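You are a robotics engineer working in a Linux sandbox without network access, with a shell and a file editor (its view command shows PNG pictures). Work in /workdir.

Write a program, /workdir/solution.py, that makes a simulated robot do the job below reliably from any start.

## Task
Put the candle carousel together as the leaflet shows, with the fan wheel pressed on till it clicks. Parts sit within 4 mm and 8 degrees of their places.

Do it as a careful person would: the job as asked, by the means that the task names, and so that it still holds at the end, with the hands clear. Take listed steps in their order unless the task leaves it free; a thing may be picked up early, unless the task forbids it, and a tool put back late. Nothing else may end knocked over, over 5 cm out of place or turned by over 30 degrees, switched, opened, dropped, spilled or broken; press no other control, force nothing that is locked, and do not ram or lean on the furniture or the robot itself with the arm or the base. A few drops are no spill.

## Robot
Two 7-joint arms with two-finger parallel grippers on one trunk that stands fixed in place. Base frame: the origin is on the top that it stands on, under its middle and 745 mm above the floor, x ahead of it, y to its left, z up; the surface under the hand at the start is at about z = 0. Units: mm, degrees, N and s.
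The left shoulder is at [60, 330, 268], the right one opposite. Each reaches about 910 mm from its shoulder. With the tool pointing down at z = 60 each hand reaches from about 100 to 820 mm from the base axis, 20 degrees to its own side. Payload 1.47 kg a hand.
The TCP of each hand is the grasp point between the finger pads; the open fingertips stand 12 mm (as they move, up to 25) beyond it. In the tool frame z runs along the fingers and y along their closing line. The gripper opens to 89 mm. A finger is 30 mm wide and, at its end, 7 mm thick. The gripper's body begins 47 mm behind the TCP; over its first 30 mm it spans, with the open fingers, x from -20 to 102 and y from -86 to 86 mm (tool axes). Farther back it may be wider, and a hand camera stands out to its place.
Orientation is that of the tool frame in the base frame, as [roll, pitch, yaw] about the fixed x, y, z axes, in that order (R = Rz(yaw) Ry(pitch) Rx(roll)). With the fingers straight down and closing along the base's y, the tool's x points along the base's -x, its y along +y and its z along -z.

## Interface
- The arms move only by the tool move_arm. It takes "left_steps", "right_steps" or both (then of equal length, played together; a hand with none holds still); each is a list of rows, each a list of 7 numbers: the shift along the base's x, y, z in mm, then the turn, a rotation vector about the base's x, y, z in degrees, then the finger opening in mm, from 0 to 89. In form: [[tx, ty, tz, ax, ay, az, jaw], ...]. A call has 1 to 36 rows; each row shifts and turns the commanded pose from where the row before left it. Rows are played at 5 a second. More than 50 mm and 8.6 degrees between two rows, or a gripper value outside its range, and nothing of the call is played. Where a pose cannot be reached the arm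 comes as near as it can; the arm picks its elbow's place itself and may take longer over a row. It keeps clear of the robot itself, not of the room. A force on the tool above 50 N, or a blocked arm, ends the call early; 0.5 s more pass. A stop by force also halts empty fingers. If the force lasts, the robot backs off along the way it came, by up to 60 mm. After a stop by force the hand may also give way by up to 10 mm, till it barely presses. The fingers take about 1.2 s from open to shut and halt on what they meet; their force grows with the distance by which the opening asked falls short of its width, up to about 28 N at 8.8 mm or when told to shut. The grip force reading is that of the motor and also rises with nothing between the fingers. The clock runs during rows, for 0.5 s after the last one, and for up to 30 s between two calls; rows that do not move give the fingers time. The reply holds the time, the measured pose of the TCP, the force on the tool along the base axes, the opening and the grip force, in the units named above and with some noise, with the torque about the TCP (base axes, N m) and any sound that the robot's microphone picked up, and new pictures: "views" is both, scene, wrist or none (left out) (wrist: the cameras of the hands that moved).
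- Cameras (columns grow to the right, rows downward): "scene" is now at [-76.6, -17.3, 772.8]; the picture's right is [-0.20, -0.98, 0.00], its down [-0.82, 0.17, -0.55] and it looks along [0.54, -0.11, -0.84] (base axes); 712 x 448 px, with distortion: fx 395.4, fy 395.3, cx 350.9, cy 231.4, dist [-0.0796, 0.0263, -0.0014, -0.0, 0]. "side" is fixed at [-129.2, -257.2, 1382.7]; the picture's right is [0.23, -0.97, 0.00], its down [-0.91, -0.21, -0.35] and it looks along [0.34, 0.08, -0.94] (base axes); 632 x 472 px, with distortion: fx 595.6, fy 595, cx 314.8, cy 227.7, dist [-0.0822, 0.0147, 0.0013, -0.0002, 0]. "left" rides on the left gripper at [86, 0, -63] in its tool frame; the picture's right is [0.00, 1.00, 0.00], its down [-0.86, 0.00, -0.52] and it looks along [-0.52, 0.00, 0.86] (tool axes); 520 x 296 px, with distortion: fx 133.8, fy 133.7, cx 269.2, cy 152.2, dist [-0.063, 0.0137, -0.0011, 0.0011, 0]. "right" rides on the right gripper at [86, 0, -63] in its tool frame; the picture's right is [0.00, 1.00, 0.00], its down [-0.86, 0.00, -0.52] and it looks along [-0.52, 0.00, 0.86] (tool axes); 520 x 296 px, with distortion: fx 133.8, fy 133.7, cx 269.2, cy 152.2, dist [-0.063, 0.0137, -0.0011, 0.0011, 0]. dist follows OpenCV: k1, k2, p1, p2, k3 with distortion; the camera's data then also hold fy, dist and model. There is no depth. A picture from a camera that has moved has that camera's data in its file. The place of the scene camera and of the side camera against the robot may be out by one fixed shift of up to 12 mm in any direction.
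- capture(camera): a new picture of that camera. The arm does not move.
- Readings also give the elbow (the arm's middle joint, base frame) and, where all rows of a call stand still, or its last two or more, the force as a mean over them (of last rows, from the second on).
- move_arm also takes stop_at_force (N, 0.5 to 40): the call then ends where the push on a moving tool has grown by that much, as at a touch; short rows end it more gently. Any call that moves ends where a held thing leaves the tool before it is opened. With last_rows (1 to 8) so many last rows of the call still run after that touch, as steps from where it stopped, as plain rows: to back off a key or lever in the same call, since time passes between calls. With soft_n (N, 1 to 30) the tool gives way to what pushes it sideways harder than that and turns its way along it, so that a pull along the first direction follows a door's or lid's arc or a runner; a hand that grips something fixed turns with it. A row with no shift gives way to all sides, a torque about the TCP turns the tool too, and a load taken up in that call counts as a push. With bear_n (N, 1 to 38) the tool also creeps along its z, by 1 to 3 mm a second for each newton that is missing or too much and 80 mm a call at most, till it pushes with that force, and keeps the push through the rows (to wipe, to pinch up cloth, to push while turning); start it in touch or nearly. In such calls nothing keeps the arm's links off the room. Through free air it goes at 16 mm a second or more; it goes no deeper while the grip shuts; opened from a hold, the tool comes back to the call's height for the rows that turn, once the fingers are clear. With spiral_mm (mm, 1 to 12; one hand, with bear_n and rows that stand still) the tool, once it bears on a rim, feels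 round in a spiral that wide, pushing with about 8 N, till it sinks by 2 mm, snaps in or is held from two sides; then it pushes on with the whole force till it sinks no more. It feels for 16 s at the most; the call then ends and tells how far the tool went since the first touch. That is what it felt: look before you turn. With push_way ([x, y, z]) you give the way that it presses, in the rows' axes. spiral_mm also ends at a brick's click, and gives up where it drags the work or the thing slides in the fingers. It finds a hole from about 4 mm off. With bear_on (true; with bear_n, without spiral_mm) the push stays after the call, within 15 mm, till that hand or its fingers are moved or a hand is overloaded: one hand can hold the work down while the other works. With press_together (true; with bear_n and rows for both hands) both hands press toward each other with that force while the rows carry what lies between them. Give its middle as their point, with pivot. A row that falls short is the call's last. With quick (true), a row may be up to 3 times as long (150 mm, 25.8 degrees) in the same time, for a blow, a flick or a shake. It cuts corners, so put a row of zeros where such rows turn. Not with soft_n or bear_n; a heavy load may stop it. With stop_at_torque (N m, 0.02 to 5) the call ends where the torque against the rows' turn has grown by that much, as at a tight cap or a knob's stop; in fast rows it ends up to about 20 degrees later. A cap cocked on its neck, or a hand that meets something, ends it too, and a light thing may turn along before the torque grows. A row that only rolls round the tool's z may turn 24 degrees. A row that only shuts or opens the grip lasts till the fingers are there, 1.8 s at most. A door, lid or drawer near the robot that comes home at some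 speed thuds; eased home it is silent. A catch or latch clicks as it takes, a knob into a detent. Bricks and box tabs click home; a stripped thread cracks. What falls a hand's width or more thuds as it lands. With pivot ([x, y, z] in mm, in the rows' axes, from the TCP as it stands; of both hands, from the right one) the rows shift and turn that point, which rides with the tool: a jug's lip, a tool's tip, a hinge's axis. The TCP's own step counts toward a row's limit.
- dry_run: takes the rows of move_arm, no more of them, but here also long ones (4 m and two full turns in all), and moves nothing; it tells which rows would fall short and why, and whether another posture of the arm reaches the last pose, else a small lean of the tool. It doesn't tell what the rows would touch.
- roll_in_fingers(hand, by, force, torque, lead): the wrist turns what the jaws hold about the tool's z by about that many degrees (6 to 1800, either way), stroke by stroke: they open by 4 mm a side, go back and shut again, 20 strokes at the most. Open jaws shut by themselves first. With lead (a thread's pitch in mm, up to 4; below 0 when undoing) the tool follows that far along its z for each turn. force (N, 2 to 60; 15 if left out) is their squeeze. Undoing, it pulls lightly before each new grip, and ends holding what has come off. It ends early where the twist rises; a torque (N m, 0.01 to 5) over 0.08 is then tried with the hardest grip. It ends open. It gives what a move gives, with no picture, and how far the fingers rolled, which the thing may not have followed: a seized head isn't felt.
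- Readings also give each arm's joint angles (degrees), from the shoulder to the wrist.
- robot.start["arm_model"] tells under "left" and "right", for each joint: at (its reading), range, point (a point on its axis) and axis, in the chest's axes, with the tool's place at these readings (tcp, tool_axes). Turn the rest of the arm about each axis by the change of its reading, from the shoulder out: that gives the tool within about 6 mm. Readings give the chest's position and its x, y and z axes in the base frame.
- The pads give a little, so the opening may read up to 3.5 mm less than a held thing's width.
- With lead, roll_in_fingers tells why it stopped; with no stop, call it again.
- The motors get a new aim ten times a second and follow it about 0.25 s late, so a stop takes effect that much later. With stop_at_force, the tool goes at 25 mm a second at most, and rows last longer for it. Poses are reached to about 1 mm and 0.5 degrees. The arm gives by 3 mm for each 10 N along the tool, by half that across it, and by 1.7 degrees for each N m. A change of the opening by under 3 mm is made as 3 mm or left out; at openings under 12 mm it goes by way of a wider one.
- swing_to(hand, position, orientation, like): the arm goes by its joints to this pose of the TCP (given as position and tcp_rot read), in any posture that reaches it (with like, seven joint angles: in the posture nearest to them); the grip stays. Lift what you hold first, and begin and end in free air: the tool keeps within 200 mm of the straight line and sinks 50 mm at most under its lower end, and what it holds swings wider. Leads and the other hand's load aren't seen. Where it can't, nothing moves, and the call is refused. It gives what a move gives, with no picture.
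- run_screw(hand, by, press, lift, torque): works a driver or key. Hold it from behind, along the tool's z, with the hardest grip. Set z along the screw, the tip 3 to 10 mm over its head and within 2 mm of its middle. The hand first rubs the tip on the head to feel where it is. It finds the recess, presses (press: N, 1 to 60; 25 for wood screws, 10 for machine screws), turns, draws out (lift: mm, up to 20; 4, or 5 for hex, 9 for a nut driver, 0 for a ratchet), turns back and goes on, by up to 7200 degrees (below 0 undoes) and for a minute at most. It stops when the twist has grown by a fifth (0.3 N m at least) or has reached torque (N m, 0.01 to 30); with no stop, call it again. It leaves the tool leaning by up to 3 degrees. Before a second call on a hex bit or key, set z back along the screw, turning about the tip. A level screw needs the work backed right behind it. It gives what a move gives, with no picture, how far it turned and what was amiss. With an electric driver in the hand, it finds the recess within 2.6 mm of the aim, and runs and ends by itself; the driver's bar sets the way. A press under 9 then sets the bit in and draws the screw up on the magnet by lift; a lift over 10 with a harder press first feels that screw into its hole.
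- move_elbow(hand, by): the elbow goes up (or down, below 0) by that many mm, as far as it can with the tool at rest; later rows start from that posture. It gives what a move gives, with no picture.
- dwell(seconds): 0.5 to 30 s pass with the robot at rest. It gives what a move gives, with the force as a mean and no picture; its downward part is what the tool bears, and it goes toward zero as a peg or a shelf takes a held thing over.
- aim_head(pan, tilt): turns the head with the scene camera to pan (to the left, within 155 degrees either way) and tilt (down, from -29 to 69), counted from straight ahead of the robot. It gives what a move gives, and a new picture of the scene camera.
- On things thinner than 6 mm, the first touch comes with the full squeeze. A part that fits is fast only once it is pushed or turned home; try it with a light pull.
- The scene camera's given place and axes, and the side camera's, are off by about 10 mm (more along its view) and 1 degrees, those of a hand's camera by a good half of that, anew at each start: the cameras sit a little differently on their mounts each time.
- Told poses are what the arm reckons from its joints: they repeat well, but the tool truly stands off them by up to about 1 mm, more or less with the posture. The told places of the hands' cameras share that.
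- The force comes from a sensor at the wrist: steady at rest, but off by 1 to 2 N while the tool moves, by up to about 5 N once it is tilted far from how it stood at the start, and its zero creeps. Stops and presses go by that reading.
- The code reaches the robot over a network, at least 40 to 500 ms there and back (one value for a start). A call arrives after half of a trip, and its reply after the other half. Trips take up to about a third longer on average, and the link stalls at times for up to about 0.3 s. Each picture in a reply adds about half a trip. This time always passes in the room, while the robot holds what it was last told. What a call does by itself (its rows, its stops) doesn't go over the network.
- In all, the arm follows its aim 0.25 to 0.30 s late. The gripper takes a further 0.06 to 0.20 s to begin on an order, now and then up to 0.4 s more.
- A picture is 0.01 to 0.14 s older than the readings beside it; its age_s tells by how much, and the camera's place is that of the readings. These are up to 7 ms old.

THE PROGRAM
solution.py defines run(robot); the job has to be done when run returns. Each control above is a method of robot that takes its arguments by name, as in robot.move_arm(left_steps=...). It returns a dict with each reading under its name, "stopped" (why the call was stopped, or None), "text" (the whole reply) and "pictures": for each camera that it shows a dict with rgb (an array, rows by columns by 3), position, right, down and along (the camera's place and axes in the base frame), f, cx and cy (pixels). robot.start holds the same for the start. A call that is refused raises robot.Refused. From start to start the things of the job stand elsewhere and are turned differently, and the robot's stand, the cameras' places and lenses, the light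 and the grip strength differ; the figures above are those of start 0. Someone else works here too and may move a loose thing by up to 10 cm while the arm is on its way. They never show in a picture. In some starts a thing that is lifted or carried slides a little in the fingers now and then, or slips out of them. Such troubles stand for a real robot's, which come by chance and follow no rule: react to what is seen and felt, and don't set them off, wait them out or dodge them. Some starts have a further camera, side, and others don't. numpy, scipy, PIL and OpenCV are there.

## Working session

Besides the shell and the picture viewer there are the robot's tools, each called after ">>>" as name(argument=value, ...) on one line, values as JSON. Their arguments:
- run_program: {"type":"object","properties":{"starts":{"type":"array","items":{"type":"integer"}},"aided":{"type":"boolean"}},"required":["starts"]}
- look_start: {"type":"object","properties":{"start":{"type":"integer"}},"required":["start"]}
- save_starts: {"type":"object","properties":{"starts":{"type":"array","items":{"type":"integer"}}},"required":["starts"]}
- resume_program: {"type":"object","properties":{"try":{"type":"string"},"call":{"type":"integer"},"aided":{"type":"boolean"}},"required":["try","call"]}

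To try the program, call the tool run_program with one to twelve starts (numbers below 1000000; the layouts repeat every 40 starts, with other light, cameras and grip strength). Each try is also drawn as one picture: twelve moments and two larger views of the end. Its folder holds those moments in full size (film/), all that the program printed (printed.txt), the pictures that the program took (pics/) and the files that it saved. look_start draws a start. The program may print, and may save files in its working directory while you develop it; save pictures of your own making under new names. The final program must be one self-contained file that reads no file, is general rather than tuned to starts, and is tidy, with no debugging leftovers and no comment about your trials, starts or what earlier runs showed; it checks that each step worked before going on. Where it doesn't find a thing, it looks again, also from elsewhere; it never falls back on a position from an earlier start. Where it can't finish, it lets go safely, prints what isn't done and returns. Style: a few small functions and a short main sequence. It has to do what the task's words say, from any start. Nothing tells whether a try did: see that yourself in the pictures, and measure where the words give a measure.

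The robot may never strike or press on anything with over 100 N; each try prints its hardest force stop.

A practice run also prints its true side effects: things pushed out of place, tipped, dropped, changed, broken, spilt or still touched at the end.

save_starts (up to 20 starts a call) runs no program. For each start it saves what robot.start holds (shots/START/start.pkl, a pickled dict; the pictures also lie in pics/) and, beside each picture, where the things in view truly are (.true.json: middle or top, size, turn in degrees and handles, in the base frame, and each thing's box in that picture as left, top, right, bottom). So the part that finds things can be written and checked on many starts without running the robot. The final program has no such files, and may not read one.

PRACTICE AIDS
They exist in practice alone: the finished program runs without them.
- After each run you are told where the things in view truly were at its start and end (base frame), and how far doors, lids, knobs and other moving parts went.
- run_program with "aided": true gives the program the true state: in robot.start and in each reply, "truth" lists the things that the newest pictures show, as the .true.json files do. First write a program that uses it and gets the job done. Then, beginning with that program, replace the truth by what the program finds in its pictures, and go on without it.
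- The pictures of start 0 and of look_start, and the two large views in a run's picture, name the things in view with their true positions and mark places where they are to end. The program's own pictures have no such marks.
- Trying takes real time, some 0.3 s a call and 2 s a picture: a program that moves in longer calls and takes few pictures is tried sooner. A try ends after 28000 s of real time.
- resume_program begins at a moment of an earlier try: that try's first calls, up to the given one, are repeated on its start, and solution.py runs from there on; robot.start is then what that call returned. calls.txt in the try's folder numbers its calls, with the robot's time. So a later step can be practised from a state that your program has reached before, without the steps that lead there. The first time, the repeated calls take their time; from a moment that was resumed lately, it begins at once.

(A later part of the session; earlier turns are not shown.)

```bash
cd /workdir; cat src/p4*.py src/p5*.py
```

```text
# ---------------------------------------------------------------- the cell, and moving about in it

class Cell:
    """The two arms and what is known of the things around them."""

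    def __init__(self, robot):
        self.robot = robot
        self.arms = left, right = Arm(robot, 'left'), Arm(robot, 'right')
        left.other, right.other = right, left
        self.fixed, self.built, self.loose = [Thing('robot', np.eye(4))], [], []
        self.table = None
        self.set_walls(670, 490, -660)

    def set_walls(self, far, left, right):
        self.low, self.high = np.array([-900., right, -6]), np.array([far, left, 2000.])
        self.arms[0].wall, self.arms[1].wall = left, right

    def things(self, but=None):
        held = [arm.held for arm in self.arms if arm.held]
        return [thing for thing in self.fixed + self.built + self.loose if thing is not but and thing not in held]

    def middle(self):
        return (self.low[1] + self.high[1]) / 2

    def part(self, kind):
        return next(thing for thing in self.built if thing.kind == kind)

    def holder(self):
        return next((arm for arm in self.arms if arm.held), None)

    def nearer_arm(self, point):
        return self.arms[int(point[1] < self.middle())]

    def parking(self, arm):
        tool = pose((270, self.middle() + arm.sign * min(430, self.high[1] - self.middle() - 140), 400)) @ pointing_down(0)
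        return tool, arm.reach(tool[None])[0][0]

    def room(self, arm, but=None, parked=True):
        """The room for an arm, with the other arm parked or else as it stands."""
        other = arm.other.body(self.parking(arm.other)[1] if parked else None)
        return Room(np.concatenate([other] + [thing.points() for thing in self.things(but)]), self.low, self.high)

    def views(self, pictures, but=None):
        """The pictures, with all else that is known to be in them."""
        things = self.things(but) + [arm.held for arm in self.arms if arm.held not in (None, but)]
        return [View(picture, things + [picture.arm.other.hand()], self.table) for picture in pictures]


class Room:
    """Points to keep clear of, within walls. Gaps count up to FAR."""
    FAR = 35

    def __init__(self, points, low=-np.inf, high=np.inf):
        self.columns, self.low, self.high = np.ascontiguousarray(points.T, np.float32), low, high
        self.tree = cKDTree(points, balanced_tree=False)

    def wall_gap(self, points):
        return np.minimum(points - self.low, self.high - points).min((-1, -2))

    def gap(self, points, radius=0):
        nearest = self.tree.query(points, distance_upper_bound=self.FAR + radius)[0].min(-1)
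        return np.minimum(np.minimum(nearest, self.wall_gap(points)) - radius, self.FAR)

    def hand_gap(self, tools, jaw):
        boxes = hand_boxes(jaw)
        corners = placed(tools, box_corners(boxes).reshape(-1, 3))
        gaps = np.minimum(self.wall_gap(corners), self.FAR)
        points = within(self.columns, corners, self.FAR)
        middles, halves = np.float32([boxes.mean(2).T, np.ptp(boxes, axis=2).T / 2])[..., None]
        for k in np.flatnonzero(gaps > 0):
            tool = np.float32(tools[k, :3])
            near = within(tool[:, :3].T @ (points - tool[:, 3:]), np.swapaxes(boxes, 1, 2), gaps[k])
            beyond = np.maximum(abs(near[:, None] - middles) - halves, 0) ** 2
            gaps[k] = np.sqrt(sum(beyond).min(initial=gaps[k] ** 2))
        return gaps

    def link_gap(self, arm, joints):
        return self.gap(arm.spine(joints), LINK_RADIUS)

    def arm_gap(self, arm, tools, joints):
        return np.minimum(self.hand_gap(tools, arm.width), self.link_gap(arm, joints))

    def load_gap(self, arm, tools):
        """The gap of the hand together with what it holds."""
        gaps = self.hand_gap(tools, arm.width)
        if arm.held:
            gaps = np.minimum(gaps, self.gap(placed(tools @ inverse(arm.grip.tool), arm.held.shape.skin[::5])))
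        return gaps


def within(columns, corners, margin):
    """Of some points, given as columns, those inside the box around the corners."""
    corners = np.float32(corners).reshape(-1, 3, 1)
    return columns.compress(((columns > corners.min(0) - margin) & (columns < corners.max(0) + margin)).all(0), 1)


def lowest(arm, tool):
    """The height of the lowest point of the hand and its load."""
    points = box_corners(hand_boxes(arm.width)).reshape(-1, 3)
    if arm.held:
        points = np.r_[points, local(arm.grip.tool, arm.held.shape.corners)]
    return placed(tool, points)[:, 2].min()


class Router:
    """Finds an arm's way to a goal: a straight move into the open, one or more swings, and a straight move in."""

    def __init__(self, cell, arm, goal, joints):
        self.arm, self.room, self.ends = arm, cell.room(arm, parked=False), ((arm.tool, arm.joints), (goal, joints))
        self.link_margin = min(*self.room.link_gap(arm, np.array([arm.joints, joints])) - 8, 10)
        self.inside = np.array([320, cell.middle() + 150 * arm.sign, 0])

    def way_out(self, end, posture, level, pull):
        """A pose in the open, at least this high, that a free straight line joins with the given one; and its posture."""
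        arm, room = self.arm, self.room
        margin = min(room.load_gap(arm, end[None])[0] - 2, 8)
        for aside in np.r_[np.outer((0, -70, -150), end[:3, 2]), ring(80, 0, range(0, 360, 60))[:, :3, 3]]:
            top = shifted(end, aside + pull * (self.inside - end[:3, 3] * (1, 1, 0)))
            top = raised(top, max(0, level - lowest(arm, top)))
            leg = np.linspace(end, top, int(apart(end, top) / 12) + 2)
            if room.load_gap(arm, top[None])[0] > 25 and all(room.load_gap(arm, tool[None])[0] > margin for tool in leg):
                joints, strain = arm.follow(top[None], posture[None], 12)
                if np.isfinite(strain[0]) and room.link_gap(arm, np.linspace(posture, joints[0], 4)).min() > self.link_margin:
                    return top, joints[0]
        return None

    def can_swing(self, first, last):
        distance = apart(*self.arm.chain(np.array([first, last]))[0])
        swing = np.linspace(first, last, int(max(distance / 25, abs(last - first).max() / 10)) + 2)
        return (self.room.link_gap(self.arm, swing).min() > self.link_margin
                and self.room.load_gap(self.arm, self.arm.chain(swing)[0]).min() > 25)

    def roundabout(self, exits, entries):
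        """The way with the fewest swings through some random postures in the open."""
        places = self.inside + CHANCE.uniform((-190, -300, 220), (220, 300, 560), (70, 3))
        joints, strain = self.arm.reach(pose(places) @ pointing_down(*CHANCE.uniform((-110, -20), (110, 20), (70, 2)).T))
        stops, ways = joints[strain < 20], [(top, [posture]) for top, posture in exits]
        for top, postures in ways:
            for _, last in entries:
                if self.can_swing(postures[-1], last):
                    return top, postures[1:] + [last]
            reached = np.array([self.can_swing(postures[-1], stop) for stop in stops], bool)
            ways += [(top, postures + [stop]) for stop in stops[reached]]
            stops = stops[~reached]
        return None

    def way(self):
        """The pose that ends the first straight move and the postures to swing to, as low and direct as can be."""
        exits, entries = [], []
        for level, pull in itertools.product(range(100, 400, 55), (0, .3, .6)):
            out, back = (self.way_out(end, posture, level, pull) for end, posture in self.ends)
            if out and back and self.can_swing(out[1], back[1]):
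                return out[0], [back[1]]
            exits += [out] * bool(out)
            entries += [back] * bool(back)
        return entries and self.roundabout(exits[::-2], entries[::-4])


def travel(cell, arm, goal, joints):
    """Bring a hand to a pose without touching anything."""
    arm.goal = goal
    way = Router(cell, arm, goal, arm.follow(goal[None], joints[None], 12)[0][0]).way()
    if not way:
        raise NoWay(f'no free way for the {arm.side} hand')
    top, postures = way
    stopped = apart(arm.tool, top) > 3 and arm.glide(top)
    for posture in postures:
        stopped = stopped or arm.swing(posture)
    stopped = stopped or (apart(arm.tool, goal) > 3 and arm.glide(goal))
    if stopped or apart(arm.tool, goal) > 5:
        raise Trouble(f'the {arm.side} hand was held up: {stopped or "it fell short"}')


def park(cell, arm):
    """Take an arm out of the way. If the other arm hems it in, that one goes first."""
    tool, joints = cell.parking(arm)
    if apart(arm.tool, tool) > 20:
        try:
            travel(cell, arm, tool, joints)
        except NoWay:
            travel(cell, arm.other, *cell.parking(arm.other))
            travel(cell, arm, tool, joints)


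def unfold(cell, arm):
    """From the start to the parking place, by rows: the wrist unwinds and the elbow comes up."""
    arm.glide(shifted(arm.tool, (-40, 0, 360 - arm.tool[2, 3])))
    unwound = arm.chain(arm.joints[None] * [1, 1, 1, 1, 1, 1, .2])[0][0]
    arm.glide(shifted(unwound, cell.parking(arm)[0][:3, 3] - unwound[:3, 3]))
    arm.read(cell.robot.move_elbow(hand=arm.side, by=150))


def go(cell, arm, goal, joints=None):
    """Travel to a pose, with the other arm out of the way."""
    park(cell, arm.other)
    travel(cell, arm, goal, arm.reach(goal[None])[0][0] if joints is None else joints)


# ---------------------------------------------------------------- steps and grips

# The leaflet's steps: the part, the part that its seats are reckoned from, those seats, and how deep it goes in.
Step = collections.namedtuple('Step', 'kind parent seats depth')
STEPS = [
    Step('turntable', 'base', ring(0, 4.5, [60]), 13.5),
    Step('fir', 'turntable', ring(FIGURE_RING, DISC_TOP - 8, [240]), 8),
    Step('snowman', 'turntable', ring(FIGURE_RING, DISC_TOP - 8, [0]), 8),
    Step('bell', 'turntable', ring(FIGURE_RING, DISC_TOP - 8, [120]), 8),
    Step('post', 'base', ring(POST_RING, 4.5, [0, 120, 240]), 13.5),
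    Step('crown', 'base', ring(0, 128, [0]), 45.5),
    Step('candle', 'base', ring(CANDLE_RING, 4, [60, 180, 300]), 15),
    Step('wheel', 'crown', ring(0, 50, [30]), 10.5),
    Step('vane', 'wheel', ring(VANE_RING, -10, range(0, 360, 60)), 10),
    Step('finial', 'wheel', ring(0, -9, [0]), 9),
]
SPINNING = 'turntable', 'fir', 'snowman', 'bell', 'wheel', 'vane', 'finial'
FOLDS = {'turntable': 3, 'crown': 3, 'wheel': 6, 'vane': 1}


def symmetries(kind):
    return turn('z', np.arange(0, 360, 360 / FOLDS.get(kind, 24)))


def pinch(point, width, depth, cost=0, rolls=(0,), yaws=(0,), play=200):
    """A place to pinch a part: the width there, how far the tips go past it, and the tilt that costs 1."""
    return [(pose(point, (roll, 0, 0)) @ turn('z', yaw), width, depth, cost, play) for roll in rolls for yaw in yaws]


PINCHES = {
    'turntable': pinch((0, 0, 125), 8, 17, yaws=(0, 30, 60, 90), play=20) + pinch((0, 0, 55), 14, 12, 2, yaws=(0, 60)),
    'fir': pinch((0, 0, 31), 21.6, 9) + pinch((0, 0, 44), 16, 9, 1) + pinch((0, 0, 14.5), 26, 9, 1),
    'snowman': pinch((0, 0, 38), 18, 9) + pinch((0, 0, 19), 25, 9, 1),
    'bell': pinch((0, 0, 27), 19, 9) + pinch((0, 0, 10), 26, 9, 1) + pinch((0, 0, 46), 6.6, 6, 2),
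    'post': pinch((0, 0, 106), 18, 11) + pinch((0, 0, 70), 16.4, 9, .5) + pinch((0, 0, 35), 17, 9, 1),
    'crown': (pinch((40, 0, -5), 24, 3, yaws=[180], play=15) + pinch((40, 0, -5), 24, 3, .5, play=15)),
    'candle': pinch((0, 0, 56), 14, 9) + pinch((0, 0, 20), 14, 9, 1),
    'wheel': pinch((0, 0, -7), 60, 7, yaws=[30], play=10) + pinch((0, 0, -20), 24, 4, 1, rolls=[180], play=20),
    'vane': (pinch((22, 0, 16), 10, 3.5, yaws=[180], play=15) + pinch((22, 0, 16), 10, 3.5, 1.5, play=15)
             + pinch((85, 0, 16), 2, -3, 2, (-60, 120), (0, 180), 20) + pinch((-5, 0, 11), 22, 5, 2, (-90, 90), (0, 180), 20)
             + pinch((-5, 0, 16), 10, 6, 2, [180], (0, 180), 20) + pinch((26, 0, 16), 12, 5, 3, (-90, 90), (0, 180), 15)
             + pinch((26, 0, 16), 15, 6, 4, (-135, -45, 45, 135), (0, 180), 10)),
    'finial': pinch((0, 0, 32), 17, 8) + pinch((0, 0, 11), 15.6, 8, 1),
}

# A grip: the tool's pose in the part's frame, and how far back the fingers are clear of the part.
Grip = collections.namedtuple('Grip', 'cost tool width standoff')
Choice = collections.namedtuple('Choice', 'cost grip frame joints')
TAKING, LEAVING = 14, 9  # How much wider than a part the fingers open.
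HOVER, LIFT = 18, 45  # How far over its seat a part is measured, and how far it is lifted at first.


@functools.lru_cache(None)
def grips(kind):
    """All the ways to hold a part in which only the pads touch it."""
    shape, found = SHAPES[kind], []
    room = Room(shape.skin[::2])
    for (frame, width, depth, cost, play), tilt in itertools.product(PINCHES[kind], range(-120, 121, 10)):
        for side, short in itertools.product((0, -5, 5, -10, 10), (0, 1.3, 2.6, 4)) if abs(tilt) <= 2 * play else ():
            tool = frame @ pointing_down(0, tilt) @ pose((side, 0, depth - short - tip_reach(width)))
            if room.hand_gap(tool[None], width + TAKING)[0] > 2 and room.hand_gap(tool[None], width + 3)[0] > 0:
                standoff = 55 - local(tool, shape.corners)[:, 2].min()
                found.append(Grip(cost + (tilt / play) ** 2 + (side / 10) ** 2 + (short / 3.5) ** 2, tool, width, standoff))
    return found


class Station:
    """The poses, of which any will do, in which an arm is to take or leave a part."""

    def __init__(self, arm, room, frames, spare, rise, dislike=lambda tools: 0):
        self.arm, self.room, self.frames, self.spare, self.rise, self.dislike = arm, room, frames, spare, rise, dislike

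    def rough(self, grip):
        """The least that each pose can cost: by the tool's tilt, and endless where the hand meets the table."""
        tools = self.frames @ grip.tool
        corners = box_corners(np.r_[hand_boxes(grip.width), hand_boxes(grip.width + self.spare)]).reshape(-1, 3)
        clear = (tools[:, 2, :3] @ corners.T).min(1) + tools[:, 2, 3] > .5
        shyness = 3 * sum(likeness(tools, setback, 120) for setback in self.arm.setbacks)
        return np.where(clear, (angle(tools[:, :3, 2], -UP) / 45) ** 2 + self.dislike(tools) + shyness, np.inf)

    def rate(self, grip):
        """The cost of each pose, with the way in and the way out, and the posture for it."""
        costs, tools = self.rough(grip), self.frames @ grip.tool
        costs[np.argsort(costs)[36:]] = np.inf
        ways = [tools, backed(tools, grip.standoff), raised(tools, self.rise), backed(tools, 18), raised(tools, self.rise / 2)]
        gaps, joints = np.where(np.isfinite(costs), Room.FAR, 0.), np.zeros((len(tools), 7))
        for way, jaw in [(tools, grip.width)] + [(way, grip.width + self.spare) for way in ways]:
            if (free := gaps > 1).any():
                gaps[free] = np.minimum(gaps[free], self.room.hand_gap(way[free], jaw))
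        if (free := gaps > 1).any():
            joints[free] = self.arm.reach(tools[free])[0]
            postures, strain = self.arm.follow(np.concatenate([way[free] for way in ways[:3]]), np.tile(joints[free], (3, 1)), 10)
            costs[free] += strain.reshape(3, -1).max(0) / 20
            gaps[free] = np.minimum(gaps[free], self.room.link_gap(self.arm, postures).reshape(3, -1).min(0) - 5)
        return np.where(gaps > 1, costs + ((8 - gaps).clip(0) / 4) ** 2 + (Room.FAR - gaps) / 100, np.inf), joints

    def best(self, grip):
        costs, joints = self.rate(grip)
        return Choice(costs.min(), grip, self.frames[costs.argmin()], joints[costs.argmin()])


def cheapest(kind, *stations, enough=4, limit=25):
    """Grips that suit all the stations, the cheapest first, each as its choice at the first station."""
    bounds = np.array([grip.cost + sum(np.min(station.rough(grip)) for station in stations) for grip in grips(kind)])
    tools, found = np.array([grip.tool for grip in grips(kind)]), []
    for _ in range(200):
        index = bounds.argmin()
        if bounds[index] > limit or len(found) >= enough and min(each.cost for each in found) < bounds[index] + len(found) / enough:
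            break
        grip = grips(kind)[index]
        choice = stations[0].best(grip)
        cost = grip.cost + choice.cost
        for station in stations[1:]:
            cost += station.best(grip).cost if np.isfinite(cost) else 0
        found += [choice._replace(cost=cost)] * bool(np.isfinite(cost))
        bounds += min(1.5, (cost - bounds[index]).clip(0) / 3) * likeness(tools, grip.tool, 12)
        bounds[index] = np.inf
    return sorted(found, key=lambda choice: choice.cost)


class Relay:
    """The ways in which an arm can take a part from the other hand and then seat it."""

    def __init__(self, cell, arm, step):
        self.turns = symmetries(step.kind)
        self.choices = cheapest(step.kind, seat_station(cell, arm, step), enough=20)

    def rough(self, given):
        tips = [placed(grip.tool, np.array([[0, 0, 15]]))[0] for grip in [given] + [each.grip for each in self.choices[:1]]]
        return max(0, 35 - length(tips[0] - tips[-1])) / 10

    def best(self, given):
        """The best grip beside the given one, with those turns of the part that keep the hands apart."""
        hands = np.concatenate([hand_shape(round(given.width + spare)).skin for spare in (0, LEAVING)])
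        room, best = Room(placed(given.tool, hands[hands[:, 2] > -130])), Choice(np.inf, None, None, None)
        for choice in self.choices:
            if choice.cost < best.cost:
                tools, gaps = self.turns @ choice.grip.tool, np.full(len(self.turns), 9.)
                for back, spare in ((0, 0), (0, TAKING), (25, TAKING)):
                    if (free := gaps > 2.5).any():
                        gaps[free] = np.minimum(gaps[free], room.hand_gap(backed(tools[free], back), choice.grip.width + spare))
                cost = choice.cost + ((9 - gaps.max()) / 3) ** 2
                if gaps.max() > 2.5 and cost < best.cost:
                    best = choice._replace(cost=cost, frame=self.turns[gaps > max(2.5, gaps.max() - 1)])
        return best


def free_seats(cell, step):
    seats = cell.part(step.parent).pose @ step.seats
    return [seat for seat in seats if not any(thing.kind == step.kind and apart(thing.pose, seat) < 12 for thing in cell.built)]


def seat_station(cell, arm, step, but=None):
    """Where to leave a part. It is best held near its peg, with the camera outside the carousel and low down."""
    axis = cell.part('base').pose[:2, 3]
    frames = np.concatenate([seat @ symmetries(step.kind) for seat in free_seats(cell, step)])

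    def dislike(tools):
        outside = length(tools[:, :2, 3] + EYE[0] * tools[:, :2, 0] - axis) - length(tools[:, :2, 3] - axis)
        lever = length(tools[:, :2, 3] + 15 * tools[:, :2, 2] - frames[:, :2, 3])
        return 1.5 * (tools[:, 2, 0] + .3).clip(0) + (EYE[0] - outside) / 400 + (lever - 50).clip(0)

    return Station(arm, cell.room(arm, but), frames, LEAVING, step.depth + HOVER, dislike)


def pick_station(cell, arm, part):
    """Where to take a part. A vane may be taken a little askew: the fingers roll it as they shut."""
    frames, askew = part.pose @ symmetries(part.kind), 0
    if part.kind == 'vane':
        rolls = np.array([0, -12, 12, -24, 24])
        frames, askew = part.pose @ pose((0, 0, 16)) @ turn('x', rolls) @ pose((0, 0, -16)), (rolls / 15) ** 2
    elif part.kind == 'crown':
        frames = np.r_[frames, frames @ pose((0, 0, -10), (180, 0, 0))]
    elif part.kind not in FOLDS:
        frames = frames @ turn('z', np.degrees(np.arctan2(part.pose[2, 1], part.pose[2, 0])))
    return Station(arm, cell.room(arm, part), frames, TAKING, LIFT, lambda tools: askew)


def plan_pick(cell, part, step):
    """The grip and the arm for a part: one that also seats it, else one for passing it on, else any."""
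    sources = [pick_station(cell, arm, part) for arm in cell.arms if arm.sign * (part.middle()[1] - cell.middle()) > -260]
    sequels = [(0, lambda arm: [seat_station(cell, arm, step, part)]), (3, lambda arm: [Relay(cell, arm.other, step)]), (12, lambda arm: [])]
    plans = []
    for extra, sequel in sequels:
        for source in sources:
            limit = min([25] + [cost for cost, _, _ in plans]) - extra
            if limit > 4 * bool(extra):
                choices = cheapest(part.kind, source, *sequel(source.arm), limit=limit)
                plans += [(choice.cost + extra, choice, source.arm) for choice in choices]
    if not plans:
        raise Trouble(f'there is no room to grip the {part.kind}')
    return min(plans, key=lambda plan: plan[0])[1:]
```

```bash
cd /workdir; cat src/p6*.py
```

```text
# ---------------------------------------------------------------- looking

def overview(cell, jitter=0):
    """Pictures of the whole table from above."""
    half = cell.high[1] - cell.middle()
    height = max([250] + [thing.points()[:, 2].max() + 80 for thing in cell.built])
    pictures = []
    for arm in cell.arms:
        for x, y in ((260, .1), (440, .1), (440, .41), (260, .41), (260, .72), (440, .72)):
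            tool = pose((x, cell.middle() + arm.sign * y * half, height)) @ pointing_down(-90 * arm.sign)
            try:
                go(cell, arm, nudged(tool, jitter * CHANCE.uniform(-1, 1, 6) * [60, 20, 0, 0, 0, 50]))
                arm.set_jaw(89)
                pictures.append(arm.picture())
            except Trouble as trouble:
                print('A view is left out:', trouble)
    return pictures


def calibrate(cell, arm, base, pictures):
    """Find out how a hand camera truly sits, from close pictures of the base. Returns the base."""
    pictures = [picture for picture in pictures if picture.arm is arm]
    for x, y, z, yaw, tilt in ((0, 0, 105, -100, 0), (0, 0, 105, -40, 0), (0, 0, 105, 50, 0), (-40, 60, 135, -50, 25)):
        above = pose((*base.pose[:2, 3] + [x, arm.sign * y], 230)) @ pointing_down(arm.sign * yaw, tilt)
        go(cell, arm, above)
        arm.glide(raised(above, z - 230), pace=5, stop_at_force=5)
        pictures.append(arm.picture())
        arm.glide(above)
    views = cell.views(pictures, base)
    where, _ = fit(base.shape, base.pose, views, (16, 12, 8, 6), UPRIGHT / [3, 3, 1, 1, 1, 3000], calibrate=True)
    where = examine('base', where, views).pose
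    return Thing('base', *fit(base.shape, where, views, (4, 3, 3, 2, 2, 1.5, 1.5, 1.5), UPRIGHT, calibrate=True))


def find_furniture(cell, kind, pictures):
    views = cell.views(pictures)
    poses = search(kind, views, (100, cell.low[1], 0), (*cell.high[:2], 30))
    return max((examine(kind, where, views) for where in poses[:2]), key=lambda thing: thing.sure)


def find_parts(cell, pictures):
    """Find all the parts that are not yet in their places."""
    kinds = collections.Counter(KIT) - collections.Counter(thing.kind for thing in cell.built)
    low, high = (20, cell.low[1], 0), (*cell.high[:2], 140)
    cell.loose = find(kinds.elements(), pictures, cell.fixed + cell.built, cell.table, low, high)


def survey(cell):
    """Get to know the table, the cameras, the furniture and the parts."""
    for arm in cell.arms:
        unfold(cell, arm)
    for attempt in range(3):
        pictures = overview(cell, jitter=bool(attempt))
        cell.table = find_table(pictures)
        base = find_furniture(cell, 'base', pictures)
        bases = [calibrate(cell, arm, base, pictures) for arm in cell.arms]
        if min(each.sure for each in bases) > .3 and apart(bases[0].pose, bases[1].pose) < 5:
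            break
    else:
        raise Trouble('the base is not found')
    cell.table = find_table(pictures)
    cell.set_walls(*np.sort(cell.table[:, :2], 0)[2], np.sort(cell.table[:, 1])[1])
    cell.built.append(bases[0])
    for kind in ('rack', 'tray', 'leaflet'):
        cell.fixed.append(find_furniture(cell, kind, pictures))
    cell.fixed.append(Thing('stand', cell.fixed[-1].pose))
    find_parts(cell, pictures)


def vantages(arm, room, spots, distance, liked):
    """Poses for a close look at some spots: the tools, their postures, their costs and their directions from there."""
    middle = (spots.min(0) + spots.max(0)) / 2
    yaw, tilt, far = np.array(list(itertools.product(range(0, 360, 20), (liked, liked + 20, liked + 40), (1, 1.35, 1.9)))).T
    tools = pose(middle) @ pointing_down(yaw + CHANCE.uniform(0, 20), tilt) @ pose(np.outer(far * distance, (.276, 0, -.961)) - EYE)
    eyes = placed(tools, EYE[None])
    rays = spots + unit(eyes - spots) * np.arange(12, 140, 4)[:, None, None, None]
    hidden = (room.tree.query(rays, distance_upper_bound=3)[0] < 3).any(0).mean(1)
    joints, strain = arm.reach(tools)
    costs = np.where(room.arm_gap(arm, tools, joints) > 20, 3 * far + 6 * hidden + (tilt - liked) / 40 + strain / 20, np.inf)
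    return tools, joints, costs, unit(eyes[:, 0] - middle)


def visit(cell, arm, tools, joints, costs):
    """Travel to the cheapest of these poses that there is a way to. Returns its number, or None."""
    for best in np.argsort(costs)[:min(5, np.isfinite(costs).sum())]:
        try:
            travel(cell, arm, tools[best], joints[best])
            return best
        except NoWay:
            continue
    return None


def close_ups(cell, part, count=2):
    """Pictures of a part from nearby and from different sides."""
    arm = cell.nearer_arm(part.middle())
    park(cell, arm.other)
    tools, joints, costs, sides = vantages(arm, cell.room(arm), CHANCE.choice(part.points(), 30), 1.2 * part.shape.radius + 105, -30)
    pictures = []
    while len(pictures) < count and (best := visit(cell, arm, tools, joints, costs)) is not None:
        pictures.append(arm.picture())
        costs = costs + 6 * (1 - angle(sides, sides[best]) / 70).clip(0)
    if not pictures:
        raise Trouble(f'there is no room to look at the {part.kind}')
    return pictures


def watchers(cell, arm, mouth, seated):
    """Bring the other hand's camera beside a seat, out of the way of the work. Returns the arms that see the seat."""
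    points = arm.held.points()
    spots = [CHANCE.choice(points[points[:, 2] < points[:, 2].min() + height], 12) for height in (15, 45)]
    spots = np.concatenate([*spots, mouth + CHANCE.normal((0, 0, 3), (3, 3, 0), (12, 3))])
    tools, joints, costs, sides = vantages(arm.other, cell.room(arm.other, parked=False), spots, 150, -45)
    swept = Room(np.concatenate([arm.body() + (tool - arm.tool)[:3, 3] for tool in (seated, backed(seated, arm.grip.standoff))]))
    costs[swept.arm_gap(arm.other, tools, joints) < 18] = np.inf
    placed_well = visit(cell, arm.other, tools, joints, costs - 4 * abs(sides @ arm.tool[:3, 1])) is not None
    return [arm, arm.other] if placed_well else [arm]


def levelled(part, views):
    """The part set upright, if the views agree with that."""
    if angle(part.pose[:3, 2], UP) < 15:
        upright = nudged(part.pose @ pose(part.shape.middle), np.r_[0, 0, 0, np.degrees(np.cross(part.pose[:3, 2], UP))])
        where, score = fit(part.shape, upright @ pose(-part.shape.middle), views, (2, 1.5, 1.5), (30, 30, 30, .01, .01, 30))
        if score > fit(part.shape, part.pose, views, (1.5,))[1] - .04:
            part.pose = where
    return part


def look_closer(cell, part):
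    """Measure a loose part from close by, or find it round about. Returns None if it is not there."""
    for _ in range(3):
        pictures, aim = close_ups(cell, part), part.middle()
        cell.loose.remove(part)
        views, kinds = cell.views(pictures), wanted(cell, part.kind)
        offers = [examine(kind, part.pose, views) for kind in kinds]
        if max(offer.sure for offer in offers) < .55:
            low, high = np.maximum(aim * (1, 1, 0) - 140, (20, cell.low[1], 0)), np.minimum(aim + (140, 140, 80), cell.high)
            offers += find(kinds, pictures, cell.things(), cell.table, low, high)
        part = max(offers, key=lambda offer: offer.sure)
        if part.sure < .35:
            return None
        cell.loose.append(levelled(part, views))
        if length(part.middle() - aim) < 25:
            return part
    return None


def wanted(cell, kind):
    """This kind, and the one that may be taken for it while that is still loose."""
    return [kind] + [twin for twin in TWINS if kind in TWINS and twin != kind and all(thing.kind != twin for thing in cell.built)]


def locate(cell, kind):
    """A loose part of this kind, well measured. Looks over the table again if none is where it was."""
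    for attempt in range(3):
        if attempt:
            find_parts(cell, overview(cell, jitter=1))
        for part in [thing for each in wanted(cell, kind) for thing in cell.loose if thing.kind == each]:
            part = look_closer(cell, part)
            if part and part.kind == kind:
                return part
    raise Trouble(f'no {kind} is to be seen')


def move_carousel(cell, reference, measured):
    """Shift all that is built with one of its parts, and turn what turns with that part."""
    step = step_between(reference.pose, measured)
    about = pose(reference.pose[:3, 3])
    for thing in cell.built:
        spin = step[5] * ((thing.kind in SPINNING) == (reference.kind in SPINNING))
        thing.pose = shifted(about @ turn('z', spin) @ inverse(about) @ thing.pose, step[:3] * [1, 1, 0])


def track(cell, kind, pictures):
    """Measure where the carousel stands and how it is turned, by one of its parts."""
    reference = cell.part(kind)
    views = cell.views(pictures, reference)
    spins = np.array([0, -10, 10, -22, 22, -45, 45] if kind in SPINNING else [0])
    fits = [fit(reference.shape, reference.pose @ turn('z', spin), views, (6, 4, 3, 2, 2, 1.5), UPRIGHT / [6, 6, 1, 1, 1, 6]) for spin in spins]
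    where, score = fits[np.argmax([score for _, score in fits] - abs(spins) / 2000)]
    if score > .25:
        move_carousel(cell, reference, where)
    elif kind != 'base':
        track(cell, 'base', pictures)
    else:
        centre = reference.pose[:3, 3]
        base = examine('base', search('base', views, centre - (200, 200, 0), centre + (200, 200, 30))[0], views)
        if base.sure > .4:
            choices = base.pose @ turn('z', [0, 120, 240])
            move_carousel(cell, reference, choices[angle(choices[:, :3, 0], reference.pose[:3, 0]).argmin()])


def register(cell, picture, thing, spot):
    """Correct a picture's place, so that it shows a thing round a spot just where the thing is taken to be."""
    where, _ = fit(thing.shape, thing.pose, cell.views([picture], thing), (3, 2, 1.5, 1.5), (2, 2, .01, .01, .01, .01), near=spot)
    picture.told, picture.tool = shifted([picture.told, picture.tool], thing.pose[:3, 3] - where[:3, 3])


def measure_held(cell, arm, pictures):
    """Measure how the part sits in the fingers. Only a second camera can tell whether it has slid or tipped."""
    part, axes = arm.held, arm.tool[:3, :3]
    views = [view for view in cell.views(pictures, part) if view.outline(part.shape, part.pose)]
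    if len(views) < 2:
        slips, slack = [part.pose], (.5, 1, .1, .1, .1, .1)
    else:
        pad, slack = arm.tool @ pose((0, 0, 15)), (3, 2, 3, .7, 2, .7)
        tips = pad @ turn('y', [0, -7, 7, -15, 15, -28, 28]) @ inverse(pad)
        slips = np.concatenate([tips @ raised(part.pose, -slide) for slide in (0, 5, 10)])
    if views:
        poses = np.array([fit(part.shape, slip, views, (4, 3, 2, 2, 1.5), slack, axes)[0] for slip in slips])
        scores = np.array([[fit(part.shape, where, [view], (1.5,))[1] for view in views] for where in poses])
        best = np.argmax(scores.mean(1) + .15 * contrast(views, poses, part.shape.probes(300, 8)) + .06 * (np.arange(len(poses)) == 0))
        if scores[best].max() > .2:
            arm.hold(part, poses[best])
```

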